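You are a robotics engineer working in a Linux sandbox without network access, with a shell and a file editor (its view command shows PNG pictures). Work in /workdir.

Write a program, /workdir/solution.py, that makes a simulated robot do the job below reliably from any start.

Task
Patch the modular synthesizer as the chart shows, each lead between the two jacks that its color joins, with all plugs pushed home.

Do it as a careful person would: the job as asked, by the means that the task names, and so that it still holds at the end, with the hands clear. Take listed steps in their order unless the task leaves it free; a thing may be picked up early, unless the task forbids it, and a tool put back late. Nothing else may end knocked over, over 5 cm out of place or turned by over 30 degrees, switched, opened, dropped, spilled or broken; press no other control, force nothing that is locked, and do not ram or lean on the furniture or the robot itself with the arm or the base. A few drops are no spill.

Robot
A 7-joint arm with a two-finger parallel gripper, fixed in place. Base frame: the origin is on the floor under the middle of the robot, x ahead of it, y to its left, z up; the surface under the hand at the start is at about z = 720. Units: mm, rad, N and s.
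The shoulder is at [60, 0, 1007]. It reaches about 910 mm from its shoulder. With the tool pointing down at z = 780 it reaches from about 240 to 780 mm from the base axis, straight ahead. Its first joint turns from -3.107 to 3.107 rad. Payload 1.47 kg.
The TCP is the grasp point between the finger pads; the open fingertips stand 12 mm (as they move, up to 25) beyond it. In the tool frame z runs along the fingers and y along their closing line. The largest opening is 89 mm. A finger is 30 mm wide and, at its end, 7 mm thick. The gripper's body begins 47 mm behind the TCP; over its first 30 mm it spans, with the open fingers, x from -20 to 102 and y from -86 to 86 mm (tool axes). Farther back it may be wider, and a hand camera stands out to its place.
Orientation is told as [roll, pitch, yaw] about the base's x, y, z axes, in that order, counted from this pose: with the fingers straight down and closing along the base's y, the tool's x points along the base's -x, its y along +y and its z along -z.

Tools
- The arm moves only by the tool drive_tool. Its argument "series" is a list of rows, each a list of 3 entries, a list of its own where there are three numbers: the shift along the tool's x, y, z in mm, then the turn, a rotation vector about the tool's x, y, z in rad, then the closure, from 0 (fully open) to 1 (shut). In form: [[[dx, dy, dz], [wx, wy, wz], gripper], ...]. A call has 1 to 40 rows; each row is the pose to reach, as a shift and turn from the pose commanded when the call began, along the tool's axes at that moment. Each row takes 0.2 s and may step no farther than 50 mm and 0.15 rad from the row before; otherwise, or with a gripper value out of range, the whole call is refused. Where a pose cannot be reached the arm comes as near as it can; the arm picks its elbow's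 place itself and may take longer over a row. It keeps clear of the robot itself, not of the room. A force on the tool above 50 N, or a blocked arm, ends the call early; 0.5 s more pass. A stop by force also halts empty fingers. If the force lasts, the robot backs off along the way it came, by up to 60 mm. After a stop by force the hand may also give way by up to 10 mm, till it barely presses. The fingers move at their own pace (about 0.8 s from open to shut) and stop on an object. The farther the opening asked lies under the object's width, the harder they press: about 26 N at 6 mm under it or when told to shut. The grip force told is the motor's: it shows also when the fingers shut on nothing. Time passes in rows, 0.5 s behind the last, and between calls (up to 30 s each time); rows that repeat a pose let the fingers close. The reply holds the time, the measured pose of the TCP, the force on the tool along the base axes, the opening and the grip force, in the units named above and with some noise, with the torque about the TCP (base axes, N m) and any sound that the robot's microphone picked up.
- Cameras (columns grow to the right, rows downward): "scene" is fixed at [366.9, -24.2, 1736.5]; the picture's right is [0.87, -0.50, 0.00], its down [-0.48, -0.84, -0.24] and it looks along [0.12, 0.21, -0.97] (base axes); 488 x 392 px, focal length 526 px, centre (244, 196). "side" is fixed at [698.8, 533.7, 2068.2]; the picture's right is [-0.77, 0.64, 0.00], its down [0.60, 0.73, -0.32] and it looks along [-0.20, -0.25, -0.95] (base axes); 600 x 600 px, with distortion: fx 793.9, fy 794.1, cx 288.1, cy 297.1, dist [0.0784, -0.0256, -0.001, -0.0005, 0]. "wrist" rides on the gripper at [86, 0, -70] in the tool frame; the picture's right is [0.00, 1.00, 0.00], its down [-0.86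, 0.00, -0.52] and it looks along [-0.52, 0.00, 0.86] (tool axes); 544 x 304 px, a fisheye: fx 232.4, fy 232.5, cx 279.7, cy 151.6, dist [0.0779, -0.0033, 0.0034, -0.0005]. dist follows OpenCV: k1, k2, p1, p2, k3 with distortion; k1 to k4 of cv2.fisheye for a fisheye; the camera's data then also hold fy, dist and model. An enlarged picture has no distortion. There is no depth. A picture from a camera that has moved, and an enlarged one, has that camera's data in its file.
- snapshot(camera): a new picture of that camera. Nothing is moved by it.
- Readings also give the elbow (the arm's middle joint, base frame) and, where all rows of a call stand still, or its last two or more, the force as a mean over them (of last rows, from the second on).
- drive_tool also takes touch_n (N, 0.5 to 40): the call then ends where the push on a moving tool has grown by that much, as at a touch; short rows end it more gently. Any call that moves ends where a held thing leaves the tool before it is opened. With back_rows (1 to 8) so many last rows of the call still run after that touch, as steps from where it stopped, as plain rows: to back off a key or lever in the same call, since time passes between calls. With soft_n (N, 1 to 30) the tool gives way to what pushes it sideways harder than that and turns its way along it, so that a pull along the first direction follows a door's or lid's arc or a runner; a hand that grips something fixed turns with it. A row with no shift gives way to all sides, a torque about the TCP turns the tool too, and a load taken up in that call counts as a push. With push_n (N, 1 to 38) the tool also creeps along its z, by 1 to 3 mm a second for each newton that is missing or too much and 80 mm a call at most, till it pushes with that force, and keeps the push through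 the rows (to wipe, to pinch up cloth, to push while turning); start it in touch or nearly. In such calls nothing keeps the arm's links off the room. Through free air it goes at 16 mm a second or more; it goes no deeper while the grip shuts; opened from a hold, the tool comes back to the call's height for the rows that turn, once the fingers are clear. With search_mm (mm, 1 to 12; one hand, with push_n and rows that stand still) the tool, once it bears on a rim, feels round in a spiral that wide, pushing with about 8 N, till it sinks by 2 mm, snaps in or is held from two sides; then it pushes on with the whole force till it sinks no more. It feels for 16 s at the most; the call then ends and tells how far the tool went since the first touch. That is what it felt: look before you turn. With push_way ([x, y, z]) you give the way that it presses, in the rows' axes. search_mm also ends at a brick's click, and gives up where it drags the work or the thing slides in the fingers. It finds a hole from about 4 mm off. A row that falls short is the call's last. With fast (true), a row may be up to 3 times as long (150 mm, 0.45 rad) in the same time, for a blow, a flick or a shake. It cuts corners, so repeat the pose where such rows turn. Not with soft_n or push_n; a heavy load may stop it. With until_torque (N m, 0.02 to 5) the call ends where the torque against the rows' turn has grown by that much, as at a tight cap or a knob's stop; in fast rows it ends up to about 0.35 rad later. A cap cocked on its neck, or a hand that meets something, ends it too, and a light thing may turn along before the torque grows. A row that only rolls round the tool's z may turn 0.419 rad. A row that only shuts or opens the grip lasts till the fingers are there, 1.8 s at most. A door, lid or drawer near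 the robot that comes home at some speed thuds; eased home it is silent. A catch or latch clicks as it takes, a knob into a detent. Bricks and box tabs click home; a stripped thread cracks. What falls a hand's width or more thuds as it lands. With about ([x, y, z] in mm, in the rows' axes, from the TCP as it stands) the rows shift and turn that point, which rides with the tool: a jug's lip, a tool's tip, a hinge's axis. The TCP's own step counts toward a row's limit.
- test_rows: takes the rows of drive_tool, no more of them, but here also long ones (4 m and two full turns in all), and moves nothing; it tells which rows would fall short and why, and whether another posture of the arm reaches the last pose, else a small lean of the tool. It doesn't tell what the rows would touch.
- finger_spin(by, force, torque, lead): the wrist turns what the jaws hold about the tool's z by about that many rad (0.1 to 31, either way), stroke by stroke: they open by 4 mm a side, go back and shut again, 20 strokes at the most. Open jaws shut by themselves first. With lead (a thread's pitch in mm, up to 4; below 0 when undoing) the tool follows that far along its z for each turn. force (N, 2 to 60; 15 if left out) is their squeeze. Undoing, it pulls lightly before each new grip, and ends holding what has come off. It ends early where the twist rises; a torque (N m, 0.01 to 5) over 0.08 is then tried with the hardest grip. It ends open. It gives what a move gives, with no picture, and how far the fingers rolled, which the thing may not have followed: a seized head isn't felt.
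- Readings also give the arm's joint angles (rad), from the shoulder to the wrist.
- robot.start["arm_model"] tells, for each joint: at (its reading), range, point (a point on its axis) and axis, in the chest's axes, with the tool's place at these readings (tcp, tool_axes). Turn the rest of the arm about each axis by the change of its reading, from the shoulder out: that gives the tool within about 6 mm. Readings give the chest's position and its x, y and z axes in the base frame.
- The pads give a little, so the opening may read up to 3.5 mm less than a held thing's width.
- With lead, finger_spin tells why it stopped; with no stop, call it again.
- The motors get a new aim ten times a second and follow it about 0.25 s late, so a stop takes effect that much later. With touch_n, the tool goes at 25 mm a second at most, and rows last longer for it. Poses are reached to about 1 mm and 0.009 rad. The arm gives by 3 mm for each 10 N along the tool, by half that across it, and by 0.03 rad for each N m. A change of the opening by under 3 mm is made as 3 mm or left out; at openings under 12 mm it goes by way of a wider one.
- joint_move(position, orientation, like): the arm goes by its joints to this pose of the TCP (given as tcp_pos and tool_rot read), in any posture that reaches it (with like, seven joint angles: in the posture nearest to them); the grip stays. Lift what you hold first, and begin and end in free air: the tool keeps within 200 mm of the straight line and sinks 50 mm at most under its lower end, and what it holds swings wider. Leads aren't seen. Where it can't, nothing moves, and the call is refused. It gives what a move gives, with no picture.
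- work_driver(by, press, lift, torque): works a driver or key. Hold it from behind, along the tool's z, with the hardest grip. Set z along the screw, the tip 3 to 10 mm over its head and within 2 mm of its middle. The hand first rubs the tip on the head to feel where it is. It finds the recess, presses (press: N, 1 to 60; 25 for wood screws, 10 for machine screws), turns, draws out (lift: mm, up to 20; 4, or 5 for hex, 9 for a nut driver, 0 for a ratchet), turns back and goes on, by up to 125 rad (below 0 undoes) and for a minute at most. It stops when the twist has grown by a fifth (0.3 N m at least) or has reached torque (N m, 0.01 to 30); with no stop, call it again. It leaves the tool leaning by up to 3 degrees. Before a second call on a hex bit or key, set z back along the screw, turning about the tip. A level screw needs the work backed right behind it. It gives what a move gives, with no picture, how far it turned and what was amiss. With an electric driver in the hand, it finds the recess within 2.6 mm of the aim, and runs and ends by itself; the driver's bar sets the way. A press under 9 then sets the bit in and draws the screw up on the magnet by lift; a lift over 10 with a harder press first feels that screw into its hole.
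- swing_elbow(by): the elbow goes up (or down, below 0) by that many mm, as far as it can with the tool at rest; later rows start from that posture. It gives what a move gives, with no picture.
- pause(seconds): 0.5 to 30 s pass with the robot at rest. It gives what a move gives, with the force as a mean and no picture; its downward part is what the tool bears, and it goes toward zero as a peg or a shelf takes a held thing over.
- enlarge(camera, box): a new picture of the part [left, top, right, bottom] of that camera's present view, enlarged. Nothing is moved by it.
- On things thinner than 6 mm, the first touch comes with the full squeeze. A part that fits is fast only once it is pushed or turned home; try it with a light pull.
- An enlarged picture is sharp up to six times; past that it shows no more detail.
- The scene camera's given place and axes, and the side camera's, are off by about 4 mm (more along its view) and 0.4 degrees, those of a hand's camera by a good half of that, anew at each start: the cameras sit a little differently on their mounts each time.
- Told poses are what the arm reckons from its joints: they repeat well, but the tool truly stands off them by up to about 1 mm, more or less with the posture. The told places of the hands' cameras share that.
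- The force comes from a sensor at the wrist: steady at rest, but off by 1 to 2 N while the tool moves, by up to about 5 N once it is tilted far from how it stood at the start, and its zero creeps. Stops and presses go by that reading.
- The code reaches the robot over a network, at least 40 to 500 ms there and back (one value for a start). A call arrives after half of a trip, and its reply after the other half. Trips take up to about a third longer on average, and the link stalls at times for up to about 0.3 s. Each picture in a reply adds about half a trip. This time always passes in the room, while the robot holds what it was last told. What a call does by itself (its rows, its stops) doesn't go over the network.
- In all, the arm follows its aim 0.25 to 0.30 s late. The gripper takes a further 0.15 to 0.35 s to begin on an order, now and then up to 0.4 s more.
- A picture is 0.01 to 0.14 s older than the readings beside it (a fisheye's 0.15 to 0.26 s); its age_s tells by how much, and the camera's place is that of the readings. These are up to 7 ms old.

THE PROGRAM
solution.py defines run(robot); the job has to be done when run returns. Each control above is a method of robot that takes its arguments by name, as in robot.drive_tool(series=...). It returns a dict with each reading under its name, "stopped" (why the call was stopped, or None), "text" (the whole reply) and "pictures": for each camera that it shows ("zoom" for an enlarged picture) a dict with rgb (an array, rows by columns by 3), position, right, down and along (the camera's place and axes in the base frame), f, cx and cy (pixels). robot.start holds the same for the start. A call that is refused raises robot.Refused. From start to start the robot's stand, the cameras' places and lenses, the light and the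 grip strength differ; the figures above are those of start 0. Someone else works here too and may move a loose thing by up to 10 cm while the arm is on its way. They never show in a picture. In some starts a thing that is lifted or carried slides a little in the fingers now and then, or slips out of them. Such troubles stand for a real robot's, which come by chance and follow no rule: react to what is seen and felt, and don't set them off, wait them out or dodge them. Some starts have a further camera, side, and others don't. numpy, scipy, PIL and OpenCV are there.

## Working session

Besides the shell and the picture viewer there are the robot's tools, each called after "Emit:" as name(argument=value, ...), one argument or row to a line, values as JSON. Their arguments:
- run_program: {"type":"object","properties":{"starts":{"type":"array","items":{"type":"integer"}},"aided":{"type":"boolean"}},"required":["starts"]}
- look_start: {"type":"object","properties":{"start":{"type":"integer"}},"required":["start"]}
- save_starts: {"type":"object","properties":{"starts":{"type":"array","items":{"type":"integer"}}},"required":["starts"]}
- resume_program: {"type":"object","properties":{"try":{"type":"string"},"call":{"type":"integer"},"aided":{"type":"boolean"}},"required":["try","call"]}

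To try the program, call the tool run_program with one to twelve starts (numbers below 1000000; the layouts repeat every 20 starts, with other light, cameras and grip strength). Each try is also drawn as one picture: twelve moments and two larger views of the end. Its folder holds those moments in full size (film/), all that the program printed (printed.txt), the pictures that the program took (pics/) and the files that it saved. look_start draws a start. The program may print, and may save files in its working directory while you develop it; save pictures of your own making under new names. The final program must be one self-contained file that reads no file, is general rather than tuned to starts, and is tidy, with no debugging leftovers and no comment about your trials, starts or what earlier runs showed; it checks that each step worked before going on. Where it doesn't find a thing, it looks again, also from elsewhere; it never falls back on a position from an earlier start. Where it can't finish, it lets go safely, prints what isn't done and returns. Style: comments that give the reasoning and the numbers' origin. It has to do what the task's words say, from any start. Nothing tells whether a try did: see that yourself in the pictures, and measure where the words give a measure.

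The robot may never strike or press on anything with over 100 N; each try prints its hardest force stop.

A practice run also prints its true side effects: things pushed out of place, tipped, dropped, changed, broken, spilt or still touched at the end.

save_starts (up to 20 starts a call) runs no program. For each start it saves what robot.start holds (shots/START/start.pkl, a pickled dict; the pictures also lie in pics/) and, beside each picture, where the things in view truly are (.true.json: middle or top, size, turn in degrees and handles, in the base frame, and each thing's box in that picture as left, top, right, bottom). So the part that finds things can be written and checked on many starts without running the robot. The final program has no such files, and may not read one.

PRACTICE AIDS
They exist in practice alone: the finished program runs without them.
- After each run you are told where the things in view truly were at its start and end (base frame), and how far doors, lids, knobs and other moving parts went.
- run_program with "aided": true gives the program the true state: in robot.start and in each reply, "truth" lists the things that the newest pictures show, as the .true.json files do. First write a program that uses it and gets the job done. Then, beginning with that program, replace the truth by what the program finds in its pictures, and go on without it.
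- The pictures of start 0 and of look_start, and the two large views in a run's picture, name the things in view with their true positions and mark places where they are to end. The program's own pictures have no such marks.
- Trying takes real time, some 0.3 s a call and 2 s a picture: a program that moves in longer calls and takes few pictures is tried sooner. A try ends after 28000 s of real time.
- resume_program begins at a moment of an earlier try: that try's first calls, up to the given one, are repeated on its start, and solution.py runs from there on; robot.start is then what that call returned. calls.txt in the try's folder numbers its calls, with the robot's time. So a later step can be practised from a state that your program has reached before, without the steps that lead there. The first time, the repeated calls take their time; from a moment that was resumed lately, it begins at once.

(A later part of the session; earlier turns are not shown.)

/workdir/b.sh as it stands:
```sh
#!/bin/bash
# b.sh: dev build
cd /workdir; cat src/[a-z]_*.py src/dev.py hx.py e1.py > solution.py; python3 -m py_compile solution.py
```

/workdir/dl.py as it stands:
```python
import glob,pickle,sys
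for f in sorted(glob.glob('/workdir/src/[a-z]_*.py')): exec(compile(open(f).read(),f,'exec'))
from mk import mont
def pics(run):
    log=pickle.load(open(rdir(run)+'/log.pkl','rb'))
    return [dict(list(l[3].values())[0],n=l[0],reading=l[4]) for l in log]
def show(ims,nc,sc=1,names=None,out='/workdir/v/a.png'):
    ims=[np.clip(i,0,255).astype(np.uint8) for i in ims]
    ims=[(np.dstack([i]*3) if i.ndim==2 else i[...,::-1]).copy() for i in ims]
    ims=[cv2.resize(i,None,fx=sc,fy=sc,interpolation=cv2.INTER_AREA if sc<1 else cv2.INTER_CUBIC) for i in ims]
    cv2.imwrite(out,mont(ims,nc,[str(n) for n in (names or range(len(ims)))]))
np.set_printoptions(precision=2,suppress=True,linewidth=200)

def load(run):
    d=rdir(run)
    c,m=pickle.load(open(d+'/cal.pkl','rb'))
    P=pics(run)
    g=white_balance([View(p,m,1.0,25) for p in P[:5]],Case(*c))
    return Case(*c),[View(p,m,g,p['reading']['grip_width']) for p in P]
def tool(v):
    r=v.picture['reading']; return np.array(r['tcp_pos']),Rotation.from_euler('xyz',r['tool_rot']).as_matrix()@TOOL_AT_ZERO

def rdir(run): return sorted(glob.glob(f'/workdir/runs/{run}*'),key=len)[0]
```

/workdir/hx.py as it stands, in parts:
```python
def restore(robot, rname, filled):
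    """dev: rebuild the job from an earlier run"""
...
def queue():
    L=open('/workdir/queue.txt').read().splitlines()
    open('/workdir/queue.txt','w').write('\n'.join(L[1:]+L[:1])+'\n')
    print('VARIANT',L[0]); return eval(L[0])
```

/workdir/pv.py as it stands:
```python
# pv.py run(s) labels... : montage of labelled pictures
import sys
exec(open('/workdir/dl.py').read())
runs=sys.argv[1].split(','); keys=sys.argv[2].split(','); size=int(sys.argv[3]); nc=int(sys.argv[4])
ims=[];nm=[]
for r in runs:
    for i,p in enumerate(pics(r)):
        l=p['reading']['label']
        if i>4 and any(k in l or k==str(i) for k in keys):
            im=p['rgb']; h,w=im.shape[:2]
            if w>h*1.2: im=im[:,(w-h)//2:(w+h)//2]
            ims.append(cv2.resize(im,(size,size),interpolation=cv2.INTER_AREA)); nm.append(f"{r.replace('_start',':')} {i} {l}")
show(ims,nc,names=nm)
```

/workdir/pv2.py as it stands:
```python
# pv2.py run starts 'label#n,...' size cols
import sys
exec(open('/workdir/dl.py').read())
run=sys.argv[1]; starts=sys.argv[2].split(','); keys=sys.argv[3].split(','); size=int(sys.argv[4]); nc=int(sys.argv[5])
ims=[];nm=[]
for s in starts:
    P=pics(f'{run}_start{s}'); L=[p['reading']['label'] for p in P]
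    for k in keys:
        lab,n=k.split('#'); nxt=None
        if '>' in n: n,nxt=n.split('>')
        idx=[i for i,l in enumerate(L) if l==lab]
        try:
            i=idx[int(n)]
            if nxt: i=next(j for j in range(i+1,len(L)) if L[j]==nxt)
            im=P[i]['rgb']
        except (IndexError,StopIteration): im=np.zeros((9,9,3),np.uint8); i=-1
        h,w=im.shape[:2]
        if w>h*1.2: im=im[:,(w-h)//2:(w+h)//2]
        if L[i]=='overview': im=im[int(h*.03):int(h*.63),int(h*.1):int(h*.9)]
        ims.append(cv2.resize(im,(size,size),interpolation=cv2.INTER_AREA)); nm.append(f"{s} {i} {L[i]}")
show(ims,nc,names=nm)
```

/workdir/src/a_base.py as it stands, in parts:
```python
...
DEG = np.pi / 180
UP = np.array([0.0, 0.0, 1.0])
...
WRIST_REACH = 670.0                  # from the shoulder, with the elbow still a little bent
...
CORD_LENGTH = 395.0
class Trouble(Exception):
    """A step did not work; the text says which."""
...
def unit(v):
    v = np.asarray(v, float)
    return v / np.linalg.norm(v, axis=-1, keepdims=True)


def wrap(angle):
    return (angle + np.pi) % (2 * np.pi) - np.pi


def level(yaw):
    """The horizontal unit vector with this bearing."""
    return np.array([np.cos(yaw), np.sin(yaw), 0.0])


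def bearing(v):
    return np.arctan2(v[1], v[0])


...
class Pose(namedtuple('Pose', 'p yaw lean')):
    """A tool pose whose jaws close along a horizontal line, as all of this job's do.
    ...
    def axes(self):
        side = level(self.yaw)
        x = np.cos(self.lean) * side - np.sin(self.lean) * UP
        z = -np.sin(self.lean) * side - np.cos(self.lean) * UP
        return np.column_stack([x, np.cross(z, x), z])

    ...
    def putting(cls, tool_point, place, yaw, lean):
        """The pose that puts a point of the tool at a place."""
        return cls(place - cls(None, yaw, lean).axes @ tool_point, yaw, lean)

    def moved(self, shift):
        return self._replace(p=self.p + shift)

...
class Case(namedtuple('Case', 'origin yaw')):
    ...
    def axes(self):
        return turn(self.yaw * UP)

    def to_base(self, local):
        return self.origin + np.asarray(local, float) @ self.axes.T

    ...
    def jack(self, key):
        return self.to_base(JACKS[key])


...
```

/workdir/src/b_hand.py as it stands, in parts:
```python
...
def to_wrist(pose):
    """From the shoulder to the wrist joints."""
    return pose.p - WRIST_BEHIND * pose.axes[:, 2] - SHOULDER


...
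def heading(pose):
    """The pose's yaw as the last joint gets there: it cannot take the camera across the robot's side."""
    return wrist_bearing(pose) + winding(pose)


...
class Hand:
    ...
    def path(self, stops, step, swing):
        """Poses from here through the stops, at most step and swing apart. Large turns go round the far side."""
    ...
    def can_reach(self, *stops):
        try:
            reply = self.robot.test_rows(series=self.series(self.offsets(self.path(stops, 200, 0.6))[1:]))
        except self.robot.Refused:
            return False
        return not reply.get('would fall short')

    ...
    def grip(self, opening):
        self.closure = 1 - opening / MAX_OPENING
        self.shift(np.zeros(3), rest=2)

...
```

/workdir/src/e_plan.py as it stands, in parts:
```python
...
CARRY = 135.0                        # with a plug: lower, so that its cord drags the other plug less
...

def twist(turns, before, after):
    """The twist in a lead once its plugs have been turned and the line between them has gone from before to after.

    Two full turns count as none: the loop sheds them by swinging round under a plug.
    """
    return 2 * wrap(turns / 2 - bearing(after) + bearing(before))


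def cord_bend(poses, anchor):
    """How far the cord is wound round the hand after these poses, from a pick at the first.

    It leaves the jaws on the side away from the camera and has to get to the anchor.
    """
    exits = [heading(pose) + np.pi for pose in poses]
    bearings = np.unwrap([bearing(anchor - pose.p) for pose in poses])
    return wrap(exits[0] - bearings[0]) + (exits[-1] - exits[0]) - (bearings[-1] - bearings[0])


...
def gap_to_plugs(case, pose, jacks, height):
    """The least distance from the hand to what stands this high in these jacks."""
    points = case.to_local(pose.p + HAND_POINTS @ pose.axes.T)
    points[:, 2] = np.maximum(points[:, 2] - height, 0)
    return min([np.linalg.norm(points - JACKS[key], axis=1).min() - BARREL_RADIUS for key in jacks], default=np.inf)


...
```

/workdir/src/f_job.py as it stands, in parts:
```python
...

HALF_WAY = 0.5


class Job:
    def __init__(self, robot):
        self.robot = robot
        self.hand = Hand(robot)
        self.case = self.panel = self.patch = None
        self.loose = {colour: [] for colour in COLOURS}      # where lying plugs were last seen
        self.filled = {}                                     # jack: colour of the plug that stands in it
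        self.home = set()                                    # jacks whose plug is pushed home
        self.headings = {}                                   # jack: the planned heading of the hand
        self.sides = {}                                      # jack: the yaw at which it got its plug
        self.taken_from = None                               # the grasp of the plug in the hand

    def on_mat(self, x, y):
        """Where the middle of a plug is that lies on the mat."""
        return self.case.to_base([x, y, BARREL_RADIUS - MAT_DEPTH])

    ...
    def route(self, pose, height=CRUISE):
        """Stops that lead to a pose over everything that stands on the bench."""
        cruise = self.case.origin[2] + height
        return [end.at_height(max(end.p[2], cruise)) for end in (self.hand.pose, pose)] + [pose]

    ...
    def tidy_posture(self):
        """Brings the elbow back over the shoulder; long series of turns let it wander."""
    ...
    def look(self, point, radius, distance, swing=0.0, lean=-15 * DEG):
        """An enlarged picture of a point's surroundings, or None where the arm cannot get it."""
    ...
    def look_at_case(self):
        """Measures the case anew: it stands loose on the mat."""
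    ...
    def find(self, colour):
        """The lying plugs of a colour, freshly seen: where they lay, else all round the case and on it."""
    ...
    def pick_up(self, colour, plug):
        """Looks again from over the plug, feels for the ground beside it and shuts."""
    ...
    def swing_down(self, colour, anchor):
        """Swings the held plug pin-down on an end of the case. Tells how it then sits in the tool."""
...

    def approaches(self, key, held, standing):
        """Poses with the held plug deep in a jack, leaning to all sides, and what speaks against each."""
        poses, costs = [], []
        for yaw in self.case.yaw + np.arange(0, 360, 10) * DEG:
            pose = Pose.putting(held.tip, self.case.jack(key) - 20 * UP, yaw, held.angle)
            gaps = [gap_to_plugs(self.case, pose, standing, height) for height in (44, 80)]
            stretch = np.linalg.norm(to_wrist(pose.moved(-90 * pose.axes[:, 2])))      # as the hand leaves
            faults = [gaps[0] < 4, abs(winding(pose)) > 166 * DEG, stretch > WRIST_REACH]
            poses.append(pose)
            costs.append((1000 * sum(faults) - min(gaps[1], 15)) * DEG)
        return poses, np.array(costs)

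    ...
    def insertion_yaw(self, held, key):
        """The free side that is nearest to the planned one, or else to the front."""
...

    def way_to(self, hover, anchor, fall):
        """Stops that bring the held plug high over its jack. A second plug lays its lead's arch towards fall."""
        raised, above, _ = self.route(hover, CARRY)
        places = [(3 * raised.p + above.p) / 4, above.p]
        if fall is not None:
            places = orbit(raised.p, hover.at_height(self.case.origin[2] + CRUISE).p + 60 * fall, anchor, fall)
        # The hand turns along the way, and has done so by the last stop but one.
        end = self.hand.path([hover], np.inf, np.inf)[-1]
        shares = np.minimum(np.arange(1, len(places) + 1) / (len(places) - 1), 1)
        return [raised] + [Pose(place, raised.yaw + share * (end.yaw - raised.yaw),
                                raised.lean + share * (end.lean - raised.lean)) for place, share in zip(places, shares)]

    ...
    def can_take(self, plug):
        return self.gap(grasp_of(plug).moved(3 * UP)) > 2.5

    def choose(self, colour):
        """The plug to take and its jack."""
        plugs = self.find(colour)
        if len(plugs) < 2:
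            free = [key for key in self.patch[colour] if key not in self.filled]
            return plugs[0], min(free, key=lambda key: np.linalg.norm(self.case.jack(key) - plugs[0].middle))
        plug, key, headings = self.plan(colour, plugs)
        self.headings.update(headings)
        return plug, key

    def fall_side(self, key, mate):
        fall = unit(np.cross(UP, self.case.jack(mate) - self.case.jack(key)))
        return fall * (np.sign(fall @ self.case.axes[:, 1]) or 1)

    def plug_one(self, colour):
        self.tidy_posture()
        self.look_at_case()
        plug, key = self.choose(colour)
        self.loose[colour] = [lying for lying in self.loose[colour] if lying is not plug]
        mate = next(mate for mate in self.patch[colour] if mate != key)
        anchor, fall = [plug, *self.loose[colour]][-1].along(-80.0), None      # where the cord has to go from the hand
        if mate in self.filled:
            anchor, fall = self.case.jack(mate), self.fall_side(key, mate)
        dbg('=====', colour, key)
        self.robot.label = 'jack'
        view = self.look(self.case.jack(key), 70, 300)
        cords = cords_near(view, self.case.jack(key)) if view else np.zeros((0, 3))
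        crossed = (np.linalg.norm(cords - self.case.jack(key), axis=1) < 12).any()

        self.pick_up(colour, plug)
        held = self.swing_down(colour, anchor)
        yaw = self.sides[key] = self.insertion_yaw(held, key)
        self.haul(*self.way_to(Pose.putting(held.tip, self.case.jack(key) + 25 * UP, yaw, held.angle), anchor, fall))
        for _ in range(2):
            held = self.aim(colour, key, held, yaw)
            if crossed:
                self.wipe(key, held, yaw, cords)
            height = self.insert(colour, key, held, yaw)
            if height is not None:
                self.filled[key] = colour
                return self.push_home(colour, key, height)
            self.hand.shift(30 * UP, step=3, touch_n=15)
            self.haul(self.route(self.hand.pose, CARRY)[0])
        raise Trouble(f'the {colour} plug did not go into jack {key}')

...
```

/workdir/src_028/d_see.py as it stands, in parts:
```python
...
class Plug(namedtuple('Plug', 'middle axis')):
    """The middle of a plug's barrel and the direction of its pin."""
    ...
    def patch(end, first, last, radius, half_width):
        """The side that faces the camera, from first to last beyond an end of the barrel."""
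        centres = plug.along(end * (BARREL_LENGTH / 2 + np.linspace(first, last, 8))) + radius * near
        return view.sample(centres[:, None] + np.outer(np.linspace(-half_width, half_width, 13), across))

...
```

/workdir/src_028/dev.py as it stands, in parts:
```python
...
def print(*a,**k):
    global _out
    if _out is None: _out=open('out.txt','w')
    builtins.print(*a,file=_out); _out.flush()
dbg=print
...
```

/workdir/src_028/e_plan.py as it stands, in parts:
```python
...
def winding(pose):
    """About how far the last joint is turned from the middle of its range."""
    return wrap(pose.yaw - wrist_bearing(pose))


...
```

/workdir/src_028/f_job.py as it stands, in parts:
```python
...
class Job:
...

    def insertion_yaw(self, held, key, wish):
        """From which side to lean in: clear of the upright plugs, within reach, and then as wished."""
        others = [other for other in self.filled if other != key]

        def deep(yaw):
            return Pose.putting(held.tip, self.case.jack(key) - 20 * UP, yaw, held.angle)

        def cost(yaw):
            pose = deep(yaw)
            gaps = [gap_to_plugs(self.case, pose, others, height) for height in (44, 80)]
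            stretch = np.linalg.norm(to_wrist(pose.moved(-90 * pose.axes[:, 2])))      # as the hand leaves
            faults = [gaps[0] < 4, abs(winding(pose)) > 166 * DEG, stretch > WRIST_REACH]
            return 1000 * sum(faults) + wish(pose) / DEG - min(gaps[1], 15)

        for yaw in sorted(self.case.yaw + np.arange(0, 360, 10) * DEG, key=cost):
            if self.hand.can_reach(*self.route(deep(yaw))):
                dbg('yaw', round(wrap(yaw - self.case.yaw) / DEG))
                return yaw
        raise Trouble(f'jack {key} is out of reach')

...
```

View /workdir/v/a.png

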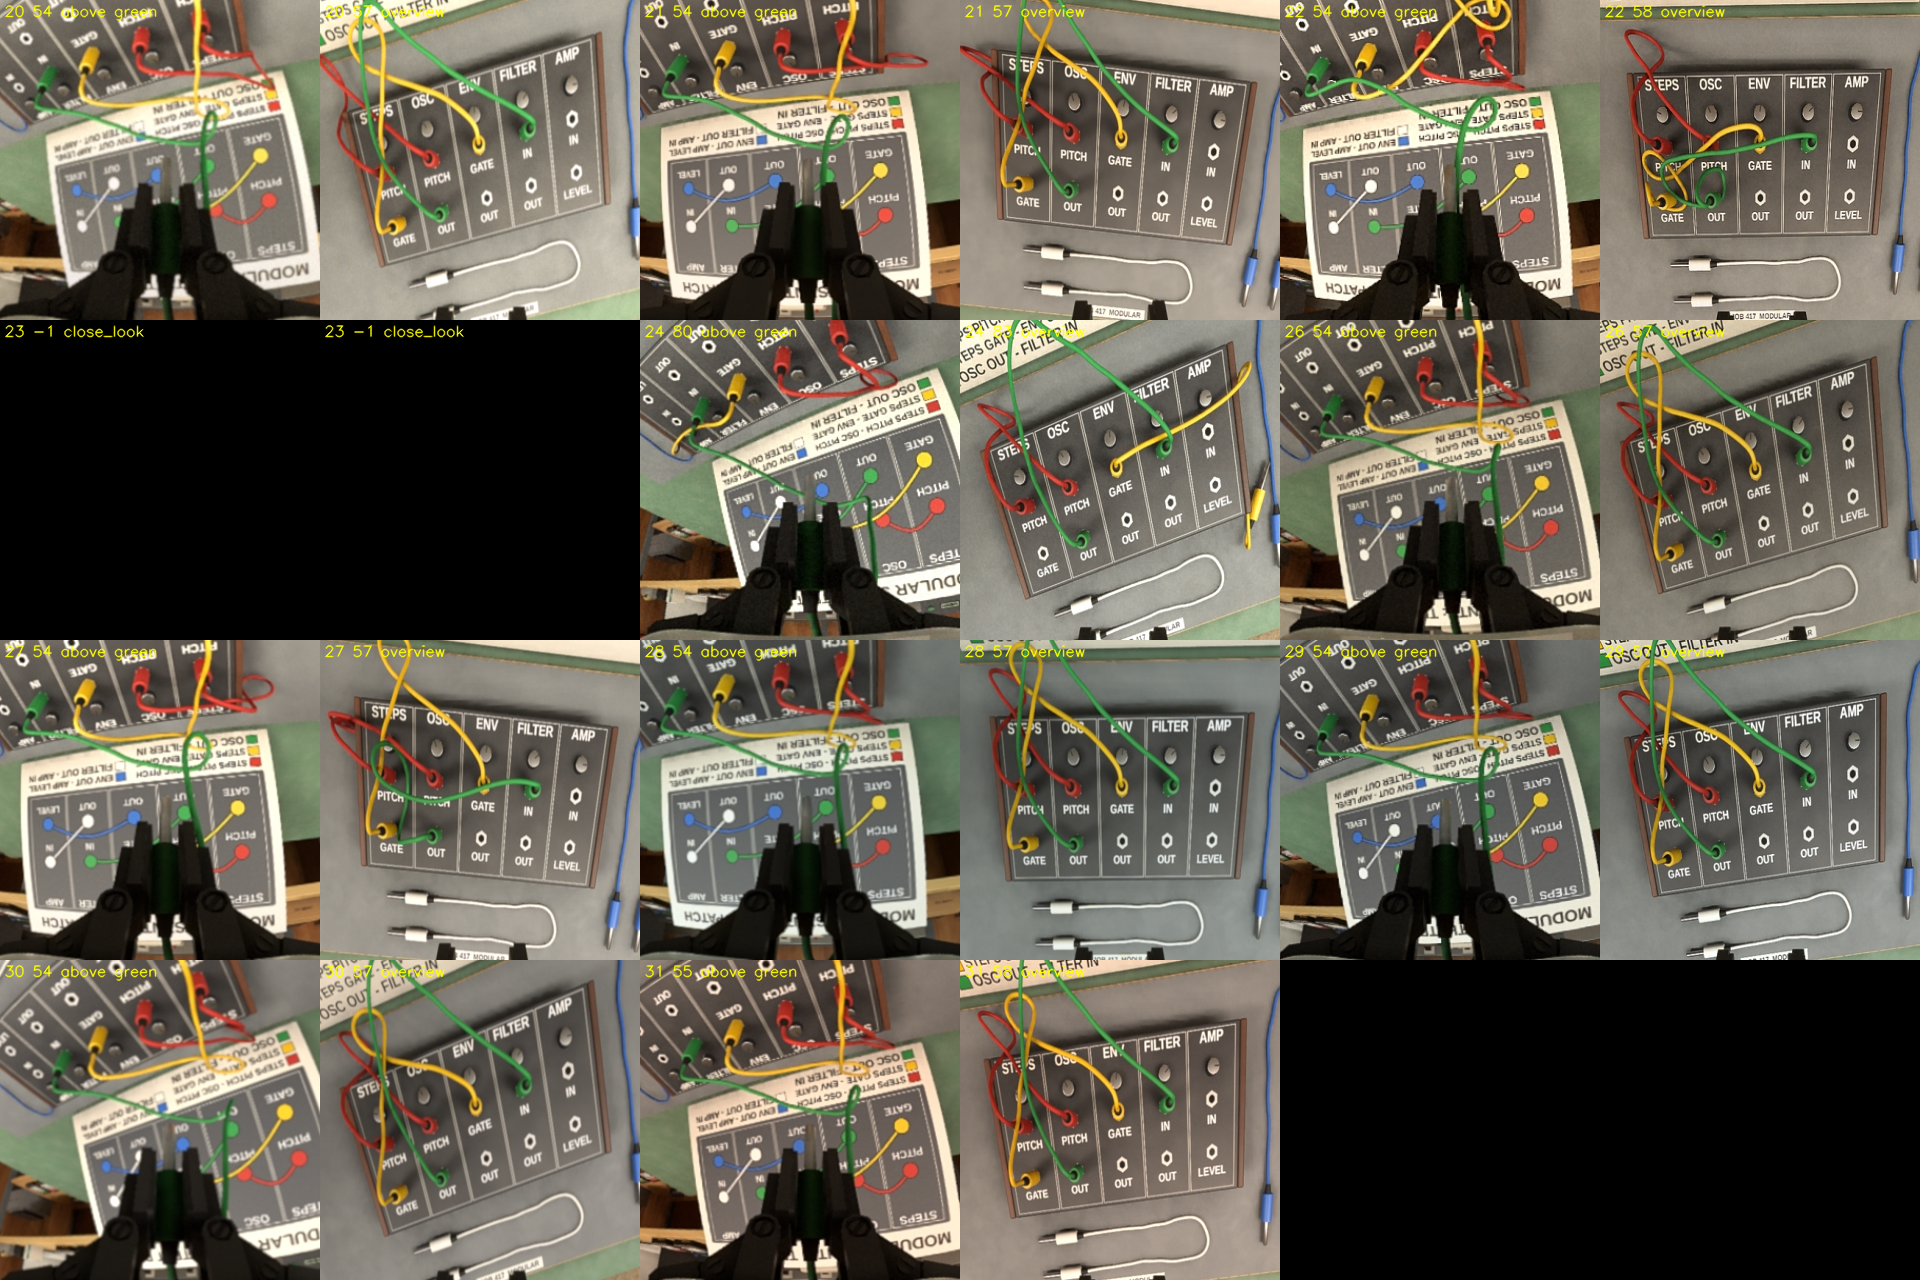

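```bash
cd /workdir && cp -r src src_planner && python3 - <<'E'
import re
p='src/f_job.py'; s=open(p).read()
s=s.replace("HALF_WAY = 0.5\n\n\n","")
s=s.replace("        self.headings = {}                                   # jack: the planned heading of the hand\n","")
a=s.index("    def approaches("); b=s.index("    def way_to(")
s=s[:a]+'''    def insertion_yaw(self, held, key, wish):
        """From which side to lean in: clear of the upright plugs, within reach, and then as wished."""
        def deep(yaw):
            return Pose.putting(held.tip, self.case.jack(key) - 20 * UP, yaw, held.angle)

        def cost(yaw):
            pose = deep(yaw)
            gaps = [gap_to_plugs(self.case, pose, self.filled, height) for height in (44, 80)]
            stretch = np.linalg.norm(to_wrist(pose.moved(-90 * pose.axes[:, 2])))      # as the hand leaves
            faults = [gaps[0] < 4, abs(winding(pose)) > 166 * DEG, stretch > WRIST_REACH]
            return 1000 * sum(faults) + wish(pose) / DEG - min(gaps[1], 15)

        for yaw in sorted(self.case.yaw + np.arange(0, 360, 10) * DEG, key=cost):
            if self.hand.can_reach(*self.route(deep(yaw))):
                dbg('yaw', round((heading(deep(yaw)) - self.case.yaw) / DEG))
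                return yaw
        raise Trouble(f'jack {key} is out of reach')

'''+s[b:]
a=s.index("    def choose("); b=s.index("    def plug_one(")
s=s[:a]+'''    def choose(self, colour):
        """The plug to take and its jack.

        The inner plug goes first: the other would drag it against the case. The lead's loop is to
        lie towards the back, and each plug keeps its side of the loop, which leaves it untwisted.
        """
        plugs = sorted(self.find(colour),
                       key=lambda plug: (not self.can_take(plug), np.linalg.norm(plug.middle - self.case.origin)))
        plug, other = plugs[0], plugs[-1]
        on_left = np.cross(plug.axis + other.axis, other.middle - plug.middle)[2] > 0
        free = sorted((key for key in self.patch[colour] if key not in self.filled), reverse=not on_left)
        spans = [np.linalg.norm(self.case.jack(key) - other.middle) for key in free]
        return plug, free[0 if spans[0] < CORD_LENGTH - 45 else np.argmin(spans)]

    def fall_side(self, key, mate):
        """Where a lead's arch is to fall: backwards, and never towards the plug that already stands."""
        line, back = unit(self.case.jack(mate) - self.case.jack(key)), self.case.axes[:, 1]
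        fall = back - max(back @ line, 0) * line
        return unit(fall) if np.linalg.norm(fall) > 0.1 else np.cross(UP, line)

'''+s[b:]
s=s.replace('''        self.pick_up(colour, plug)
        held = self.swing_down(colour, anchor)
        yaw = self.sides[key] = self.insertion_yaw(held, key)
''','''        self.pick_up(colour, plug)
        trail = [self.hand.pose]
        held = self.swing_down(colour, anchor)
        trail.append(self.hand.pose)

        def wish(pose):
            """The cord should not be wound round the hand, and should leave it on the side of the fall."""
            bend = abs(cord_bend([*trail, pose], anchor))
            return bend if fall is None else abs(wrap(pose.yaw - bearing(-fall))) + 3 * max(bend - 105 * DEG, 0)

        yaw = self.sides[key] = self.insertion_yaw(held, key, wish)
''')
open(p,'w').write(s)
p='src/e_plan.py'; s=open(p).read()
a=s.index("def twist("); b=s.index("def cord_bend(")
open(p,'w').write(s[:a]+s[b:])
E
cat > e1.py <<'E'
_choose,_yaw,_way,_fall=Job.choose,Job.insertion_yaw,Job.way_to,Job.fall_side
def body(robot):
    v=queue(); colour=v.get('colour','white')
    order=['red','yellow','green','white','blue']
    job=restore(robot,v['run'],order[:order.index(colour)])
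    def count(self): return sum(k in self.filled for k in self.patch[colour])
    def choose(self,colour):
        plug,key=_choose(self,colour)
        if not count(self):
            if v.get('outer'): plug=[p for p in self.loose[colour] if p is not plug][0]
            key=v.get('first',key)
        return plug,key
    def yaw(self,held,key,wish):
        w=v.get('yaws',(None,None))[count(self)]
        return _yaw(self,held,key,wish if w is None else lambda p:abs(heading(p)-self.case.yaw-w*DEG))
    def fall(self,key,mate):
        return level(self.case.yaw+v['fall']*DEG) if 'fall' in v else _fall(self,key,mate)
    def way(self,hover,anchor,fall):
        if fall is None or 'way' not in v: return _way(self,hover,anchor,fall)
        raised=self.route(hover,CARRY)[0]; end=self.hand.path([hover],np.inf,np.inf)[-1]
        return [raised]+[Pose(hover.p+self.case.axes@[x,y,z],raised.yaw+sh*(end.yaw-raised.yaw),end.lean) for x,y,z,sh in v['way']]
    Job.choose,Job.insertion_yaw,Job.way_to,Job.fall_side=choose,yaw,way,fall
    job.loose[colour]=[Plug(job.on_mat(*{'white':(-94,-135),'yellow':(330,-109),'green':(-235,-109),'blue':(235,-109),'red':(-330,-109)}[colour]),UP)]
    for _ in range(2):
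        try: job.plug_one(colour)
        except Trouble as t: print('Trying',t); break
    job.hand.grip(25); job.tidy_posture(); job.look_at_case()
    robot.label='end'; job.look(job.case.to_base([40 if colour=='white' else -40,-12,20]),160,300,150*DEG,35*DEG)
E
for s in 22 27 28 20; do echo $s; grep -n -B8 -E "^===== (yellow|green|white)" runs/028_start$s/out.txt | grep -E "tidy_posture|=====" | cut -c1-70 | tr '\n' ' '; echo; done; sed -n 292,307p runs/028_start22/out.txt | cut -c1-120; grep -h -A0 "^yaw" runs/028_start2[278]/out.txt | tr '\n' ' '
```

```text
22
177:===== yellow (2, 1) 241:===== yellow (0, 0) 307:===== green (3, 1) 367:===== green (1, 0) 459:===== white (4, 1) 523:===== white (3, 0) 
27
176:===== yellow (2, 1) 242:===== yellow (0, 0) 311:===== green (3, 1) 379:===== green (1, 0) 445:===== white (4, 1) 506:===== white (3, 0) 
28
174:===== yellow (2, 1) 242:===== yellow (0, 0) 309:===== green (3, 1) 373:===== green (1, 0) 438:===== white (4, 1) 506:===== white (3, 0) 
20
173:===== yellow (2, 1) 238:===== yellow (0, 0) 301:===== green (3, 1) 366:===== green (1, 0) 433:===== white (4, 1) 497:===== white (3, 0) 
   #223 shift n=9 {'push_n': 2, 'soft_n': 1, 'push_way': [0.5046702815114839, 0.0060431358540192215, 0.863291021306355]}
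   #224 shift n=3  t=465.8 p=[-105.9  -55.    48.9] F=[-0.5  1.1  0.4] w=25.2 q=[1.  0.4 0.  2.1 0.9 0.2 2. ]  
   #225 shift n=12 {'touch_n': 3} t=468.7 p=[-90.2 -81.3 100.8] F=[-0.8  0.6 -0.1] w=25.2 q=[ 1.   0.2 -0.1  2.2  0.7  0
   #226 enlarge pic40 _dev
   #227 move n=6 {'touch_n': 3} t=471.6 p=[-90.1 -80.3 149.9] F=[-0.8  0.7 -0.1] w=25.2 q=[ 1.   0.1 -0.1  2.2  0.6  0.4
   #228 move n=3  t=472.7 p=[-90.  -80.7 200.7] F=[-0.8  0.8 -0.5] w=25.2 q=[ 1.   0.1 -0.2  2.1  0.4  0.5  2.4]  
   #229 tidy_posture n=0  t=476.2 p=[  -0.4 -120.1  220.3] F=[-0.7  0.4 -0.5] w=25.2 q=[ 0.8  0.2 -0.1  1.7  0.   1.2 -0
   #230 test None
   #231 move n=6  t=478.0 p=[  0.1 -75.  250. ] F=[-0.7  0.9 -0.2] w=25.2 q=[ 0.8  0.1 -0.1  1.8  0.   1.  -0. ]  
   #232 enlarge pic41 look
case moved [-0.3  1.7] 0.0
   #233 test None
   #234 move n=9  t=481.1 p=[-207.6 -172.2  203.3] F=[-1.1  0.8 -0.4] w=25.2 q=[ 1.  -0.   0.2  2.1 -0.   0.8  0. ]  
   #235 enlarge pic42 look
loose g(-212,-110,-45;-88) g(-256,-110,-44;-90) b(257,-106,-45;-90) b(212,-106,-45;-90) w(-92,-115,-46;-180) w(-92,-160,
===== green (3, 1)
yaw -100 -- yaw -100 -- yaw -70 -- yaw -60 -- yaw -110 -- yaw -100 -- yaw -30 -- yaw -110 -- yaw -70 -- yaw -80 -- yaw -100 -- yaw -90 -- yaw -70 -- yaw -60 -- yaw -110 -- yaw -100 -- yaw 20 -- yaw -110 -- yaw -70 -- yaw -80 -- yaw -100 -- yaw -100 -- yaw -70 -- yaw -60 -- yaw -110 -- yaw -100 -- yaw -30 -- yaw -110 -- yaw -70 -- yaw -80 
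```

```bash
cd /workdir && for s in 22 27 28 20 24; do echo -n "$s: "; grep -E "tidy_posture|^=====" runs/028_start$s/out.txt | awk '/tidy/{n=substr($1,2)-1} /=====/{printf "%s@%s ", $2, n}'; echo; done
cat > queue.txt <<'E'
dict(run='028_start27',colour='green',yaws=(None,225))
dict(run='028_start27',colour='green',yaws=(200,None))
dict(run='028_start27',colour='green',yaws=(None,None))
dict(run='028_start22',colour='yellow',outer=True,first=(2,1))
E
./b.sh
```

```text
22: red@33 red@83 yellow@131 yellow@178 green@228 green@273 white@343 white@390 blue@437 blue@488 
27: red@33 red@82 yellow@129 yellow@177 green@228 green@278 white@327 white@372 blue@420 blue@467 
28: red@33 red@82 yellow@129 yellow@180 green@230 green@278 white@327 white@377 blue@427 blue@475 
20: red@33 red@82 yellow@128 yellow@177 green@223 green@271 white@321 white@368 blue@421 blue@469 
24: red@33 red@81 yellow@131 yellow@179 yellow@230 yellow@290 green@350 green@397 white@447 white@520 blue@567 blue@619 yellow@673 yellow@707 yellow@741 yellow@775 yellow@809 yellow@843 yellow@877 yellow@911 yellow@945 
```

Emit:
resume_program(
  try="028_start27",
  call=229,
)

```text
start 27: the program ran to its end; ended at 784 s after 108 calls; force stops 0; side effects: none; picture: runs/037_start27/film.png
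truly, at the start (base frame, mm): red patch lead middle [197.0, 663.0, 732.0]; red patch plug middle [84.0, 582.0, 737.0], turned -45.0 degrees; red patch plug middle [116.0, 550.0, 737.0], turned -45.0 degrees; yellow patch lead middle [664.0, 197.0, 732.0]; yellow patch plug middle [551.0, 116.0, 737.0], turned -45.0 degrees; yellow patch plug middle [582.0, 84.0, 737.0], turned -45.0 degrees; green patch lead middle [264.0, 596.0, 732.0]; green patch plug middle [151.0, 515.0, 737.0], turned -45.0 degrees; green patch plug middle [183.0, 483.0, 737.0], turned -45.0 degrees; blue patch lead middle [596.0, 264.0, 732.0]; blue patch plug middle [483.0, 183.0, 737.0], turned -45.0 degrees; blue patch plug middle [515.0, 151.0, 737.0], turned -45.0 degrees; white patch lead middle [344.0, 298.0, 732.0]; white patch plug middle [232.0, 379.0, 737.0], turned -145.0 degrees; white patch plug middle [263.0, 410.0, 737.0], turned 62.0 degrees; modular synthesizer case middle [417.0, 417.0, 759.0], turned -45.0 degrees
truly, at the end (base frame, mm): red patch lead middle [346.0, 546.0, 798.0]; red patch plug middle [344.0, 508.0, 786.0], turned -109.0 degrees; red patch plug middle [385.0, 467.0, 786.0], turned -55.0 degrees; yellow patch lead middle [395.0, 510.0, 812.0]; yellow patch plug middle [426.0, 426.0, 786.0], turned -14.0 degrees; yellow patch plug middle [310.0, 474.0, 786.0], turned 30.0 degrees; green patch lead middle [419.0, 487.0, 825.0]; green patch plug middle [351.0, 433.0, 786.0], turned -59.0 degrees; green patch plug middle [467.0, 385.0, 786.0], turned -57.0 degrees; blue patch lead middle [596.0, 264.0, 732.0]; blue patch plug middle [483.0, 183.0, 737.0], turned -45.0 degrees; blue patch plug middle [515.0, 151.0, 737.0], turned -45.0 degrees;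 white patch lead middle [344.0, 298.0, 732.0]; white patch plug middle [232.0, 379.0, 737.0], turned 88.0 degrees; white patch plug middle [263.0, 411.0, 737.0], turned 50.0 degrees; modular synthesizer case middle [418.0, 417.0, 759.0], turned -45.0 degrees
```

Emit:
resume_program(
  try="028_start27",
  call=229,
)

```text
start 27: the program ran to its end; ended at 781 s after 105 calls; force stops 0; side effects: none; picture: runs/038_start27/film.png
truly, at the start (base frame, mm): red patch lead middle [197.0, 663.0, 732.0]; red patch plug middle [84.0, 582.0, 737.0], turned -45.0 degrees; red patch plug middle [116.0, 550.0, 737.0], turned -45.0 degrees; yellow patch lead middle [664.0, 197.0, 732.0]; yellow patch plug middle [551.0, 116.0, 737.0], turned -45.0 degrees; yellow patch plug middle [582.0, 84.0, 737.0], turned -45.0 degrees; green patch lead middle [264.0, 596.0, 732.0]; green patch plug middle [151.0, 515.0, 737.0], turned -45.0 degrees; green patch plug middle [183.0, 483.0, 737.0], turned -45.0 degrees; blue patch lead middle [596.0, 264.0, 732.0]; blue patch plug middle [483.0, 183.0, 737.0], turned -45.0 degrees; blue patch plug middle [515.0, 151.0, 737.0], turned -45.0 degrees; white patch lead middle [344.0, 298.0, 732.0]; white patch plug middle [232.0, 379.0, 737.0], turned -145.0 degrees; white patch plug middle [263.0, 410.0, 737.0], turned 62.0 degrees; modular synthesizer case middle [417.0, 417.0, 759.0], turned -45.0 degrees
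truly, at the end (base frame, mm): red patch lead middle [347.0, 547.0, 797.0]; red patch plug middle [344.0, 508.0, 786.0], turned -108.0 degrees; red patch plug middle [385.0, 467.0, 786.0], turned -55.0 degrees; yellow patch lead middle [392.0, 508.0, 802.0]; yellow patch plug middle [426.0, 426.0, 786.0], turned -14.0 degrees; yellow patch plug middle [310.0, 474.0, 786.0], turned 30.0 degrees; green patch lead middle [415.0, 487.0, 818.0]; green patch plug middle [351.0, 433.0, 786.0], turned 7.0 degrees; green patch plug middle [467.0, 385.0, 786.0], turned -106.0 degrees; blue patch lead middle [596.0, 264.0, 732.0]; blue patch plug middle [483.0, 183.0, 737.0], turned -45.0 degrees; blue patch plug middle [515.0, 151.0, 737.0], turned -45.0 degrees; white patch lead middle [344.0, 298.0, 732.0]; white patch plug middle [232.0, 379.0, 737.0], turned 79.0 degrees; white patch plug middle [263.0, 411.0, 737.0], turned 48.0 degrees; modular synthesizer case middle [418.0, 417.0, 759.0], turned -45.0 degrees
```

Emit:
resume_program(
  try="028_start27",
  call=229,
)

```text
start 27: the program ran to its end; ended at 784 s after 108 calls; force stops 0; side effects: none; picture: runs/039_start27/film.png
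truly, at the start (base frame, mm): red patch lead middle [197.0, 663.0, 732.0]; red patch plug middle [84.0, 582.0, 737.0], turned -45.0 degrees; red patch plug middle [116.0, 550.0, 737.0], turned -45.0 degrees; yellow patch lead middle [664.0, 197.0, 732.0]; yellow patch plug middle [551.0, 116.0, 737.0], turned -45.0 degrees; yellow patch plug middle [582.0, 84.0, 737.0], turned -45.0 degrees; green patch lead middle [264.0, 596.0, 732.0]; green patch plug middle [151.0, 515.0, 737.0], turned -45.0 degrees; green patch plug middle [183.0, 483.0, 737.0], turned -45.0 degrees; blue patch lead middle [596.0, 264.0, 732.0]; blue patch plug middle [483.0, 183.0, 737.0], turned -45.0 degrees; blue patch plug middle [515.0, 151.0, 737.0], turned -45.0 degrees; white patch lead middle [344.0, 298.0, 732.0]; white patch plug middle [232.0, 379.0, 737.0], turned -145.0 degrees; white patch plug middle [263.0, 410.0, 737.0], turned 62.0 degrees; modular synthesizer case middle [417.0, 417.0, 759.0], turned -45.0 degrees
truly, at the end (base frame, mm): red patch lead middle [347.0, 547.0, 798.0]; red patch plug middle [344.0, 508.0, 786.0], turned -109.0 degrees; red patch plug middle [385.0, 467.0, 786.0], turned -55.0 degrees; yellow patch lead middle [395.0, 513.0, 814.0]; yellow patch plug middle [426.0, 426.0, 786.0], turned -14.0 degrees; yellow patch plug middle [310.0, 474.0, 786.0], turned 30.0 degrees; green patch lead middle [378.0, 461.0, 829.0]; green patch plug middle [351.0, 433.0, 786.0], turned -29.0 degrees; green patch plug middle [467.0, 385.0, 786.0], turned -57.0 degrees; blue patch lead middle [596.0, 264.0, 732.0]; blue patch plug middle [483.0, 183.0, 737.0], turned -45.0 degrees; blue patch plug middle [515.0, 151.0, 737.0], turned -45.0 degrees;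 white patch lead middle [344.0, 298.0, 732.0]; white patch plug middle [232.0, 379.0, 737.0], turned -170.0 degrees; white patch plug middle [263.0, 410.0, 737.0], turned 47.0 degrees; modular synthesizer case middle [417.0, 417.0, 759.0], turned -45.0 degrees
```

Emit:
resume_program(
  try="028_start22",
  call=132,
)

```text
start 22: the program ran to its end; ended at 495 s after 112 calls; force stops 0; side effects: none; picture: runs/040_start22/film.png
truly, at the start (base frame, mm): red patch lead middle [303.0, 699.0, 732.0]; red patch plug middle [190.0, 618.0, 737.0], turned -45.0 degrees; red patch plug middle [222.0, 586.0, 737.0], turned -45.0 degrees; yellow patch lead middle [770.0, 232.0, 732.0]; yellow patch plug middle [657.0, 151.0, 737.0], turned -45.0 degrees; yellow patch plug middle [688.0, 119.0, 737.0], turned -45.0 degrees; green patch lead middle [370.0, 632.0, 732.0]; green patch plug middle [257.0, 551.0, 737.0], turned -45.0 degrees; green patch plug middle [289.0, 519.0, 737.0], turned -45.0 degrees; blue patch lead middle [702.0, 299.0, 732.0]; blue patch plug middle [589.0, 218.0, 737.0], turned -45.0 degrees; blue patch plug middle [621.0, 186.0, 737.0], turned -45.0 degrees; white patch lead middle [451.0, 333.0, 732.0]; white patch plug middle [338.0, 414.0, 737.0], turned -145.0 degrees; white patch plug middle [370.0, 446.0, 737.0], turned 62.0 degrees; modular synthesizer case middle [523.0, 452.0, 759.0], turned -45.0 degrees
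truly, at the end (base frame, mm): red patch lead middle [452.0, 590.0, 804.0]; red patch plug middle [450.0, 543.0, 786.0], turned -120.0 degrees; red patch plug middle [491.0, 503.0, 786.0], turned -65.0 degrees; yellow patch lead middle [440.0, 444.0, 805.0]; yellow patch plug middle [416.0, 509.0, 786.0], turned 49.0 degrees; yellow patch plug middle [532.0, 461.0, 786.0], turned -35.0 degrees; green patch lead middle [370.0, 632.0, 732.0]; green patch plug middle [257.0, 551.0, 737.0], turned -45.0 degrees; green patch plug middle [289.0, 519.0, 737.0], turned -42.0 degrees; blue patch lead middle [702.0, 299.0, 732.0]; blue patch plug middle [589.0, 218.0, 737.0], turned -45.0 degrees; blue patch plug middle [618.0, 189.0, 737.0], turned -49.0 degrees; white patch lead middle [451.0, 333.0, 732.0]; white patch plug middle [338.0, 414.0, 737.0], turned -139.0 degrees; white patch plug middle [370.0, 446.0, 737.0], turned 52.0 degrees; modular synthesizer case middle [523.0, 453.0, 759.0], turned -45.0 degrees
```

```bash
cd /workdir && for r in 037_start27 038_start27 039_start27 040_start22; do grep -hE "VARIANT|^yaw|^push|^Trying|WIPE|RELEAN|HOOKED" runs/$r/out.txt | tr '\n' '|'; echo; done; python3 pv.py 037_start27,038_start27,039_start27,040_start22 'above,end' 420 6
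```

```text
VARIANT dict(run='028_start27',colour='green',yaws=(None,225))|yaw 250|push 8 13.7 |push 22 5.4 |push 30 1.0 snap|yaw 230|push 8 9.6 |push 22 -1.4 snap|
VARIANT dict(run='028_start27',colour='green',yaws=(200,None))|yaw 200|push 8 9.6 |push 22 -0.1 |push 30 -2.4 snap|yaw 260|push 8 10.3 |push 22 -0.6 snap|
VARIANT dict(run='028_start27',colour='green',yaws=(None,None))|yaw 250|push 8 12.9 |push 22 5.7 |push 30 0.4 snap|yaw 260|push 8 10.7 |push 22 -0.3 snap|
VARIANT dict(run='028_start22',colour='yellow',outer=True,first=(2,1))|yaw -70|push 8 13.0 |push 22 0.7 snap|yaw -60|push 8 12.2 |push 22 0.4 snap|
```

View /workdir/v/a.png

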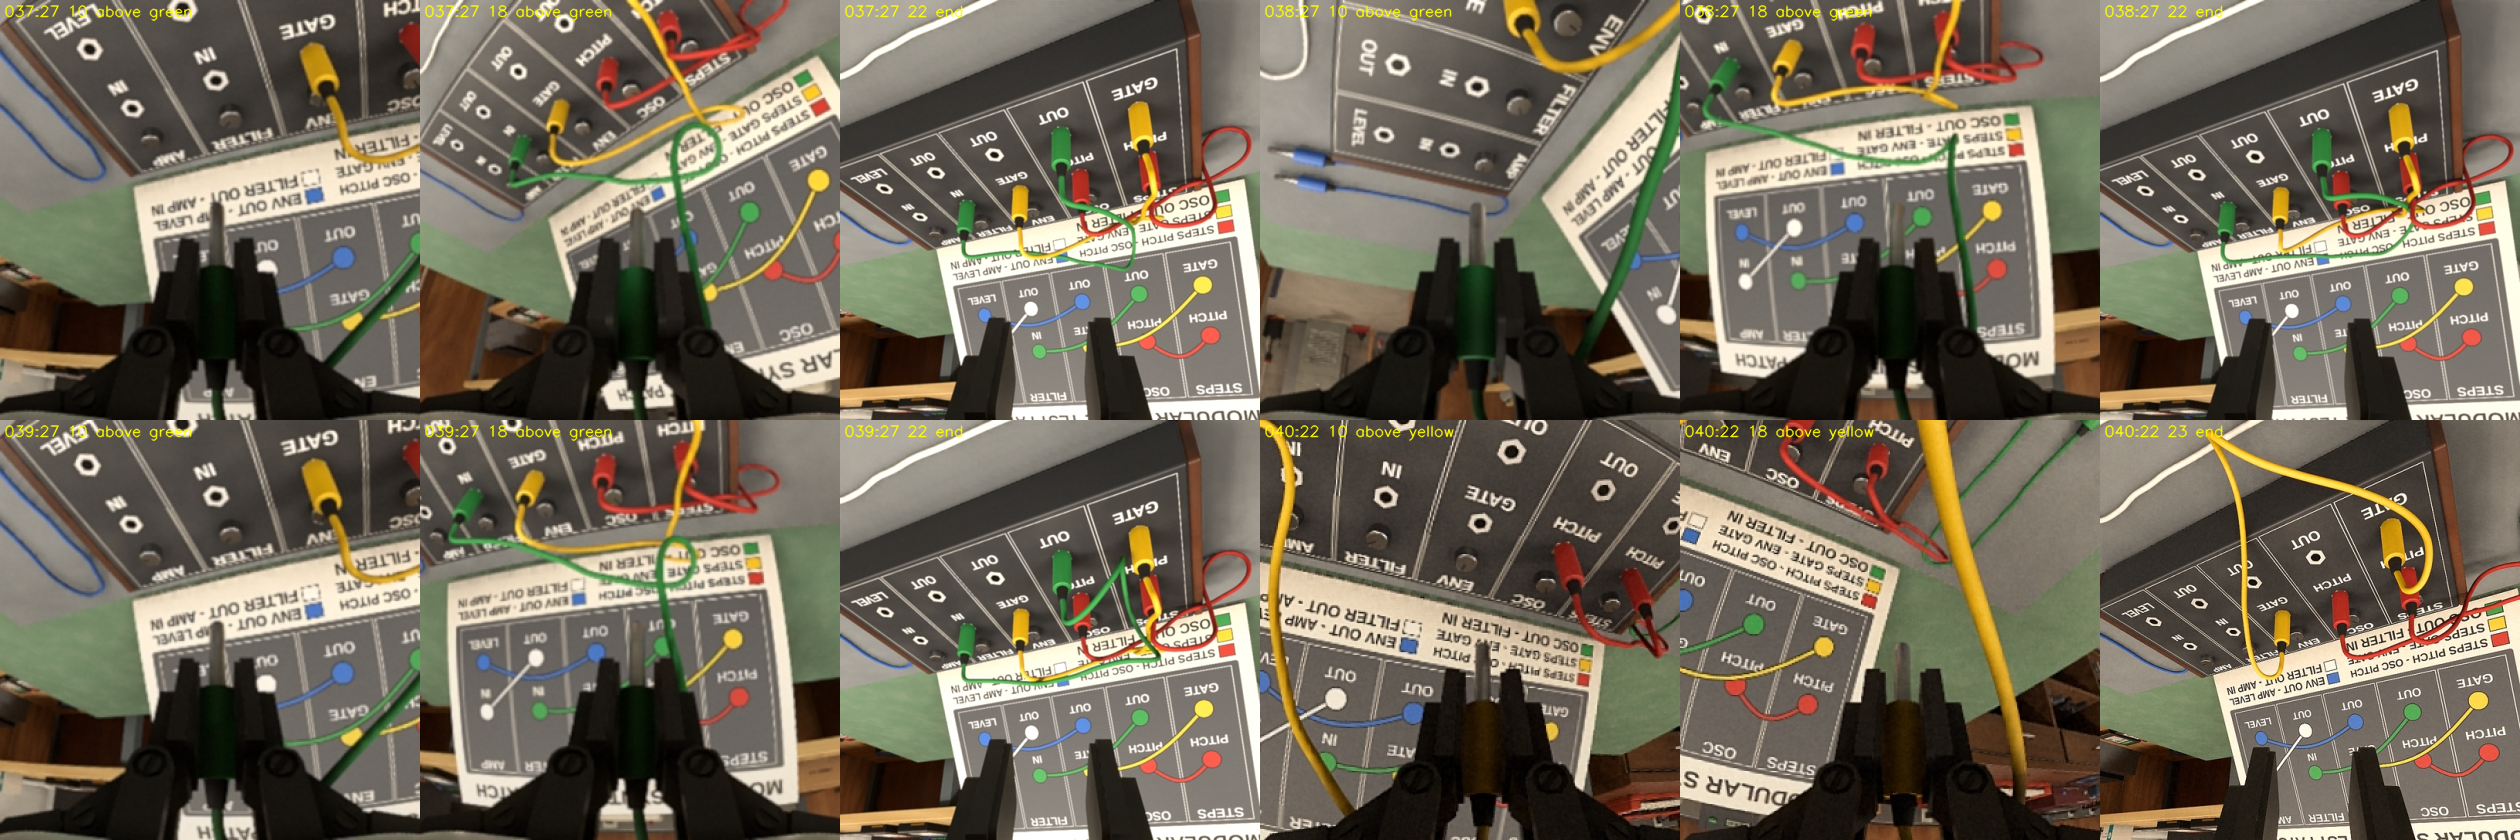

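```bash
cd /workdir && python3 pv2.py 028 20,21,22,26,27,28,29,30 'above yellow#1,look_at_held#7,home yellow#1>overview' 320 6
```

```text
(no output)
```

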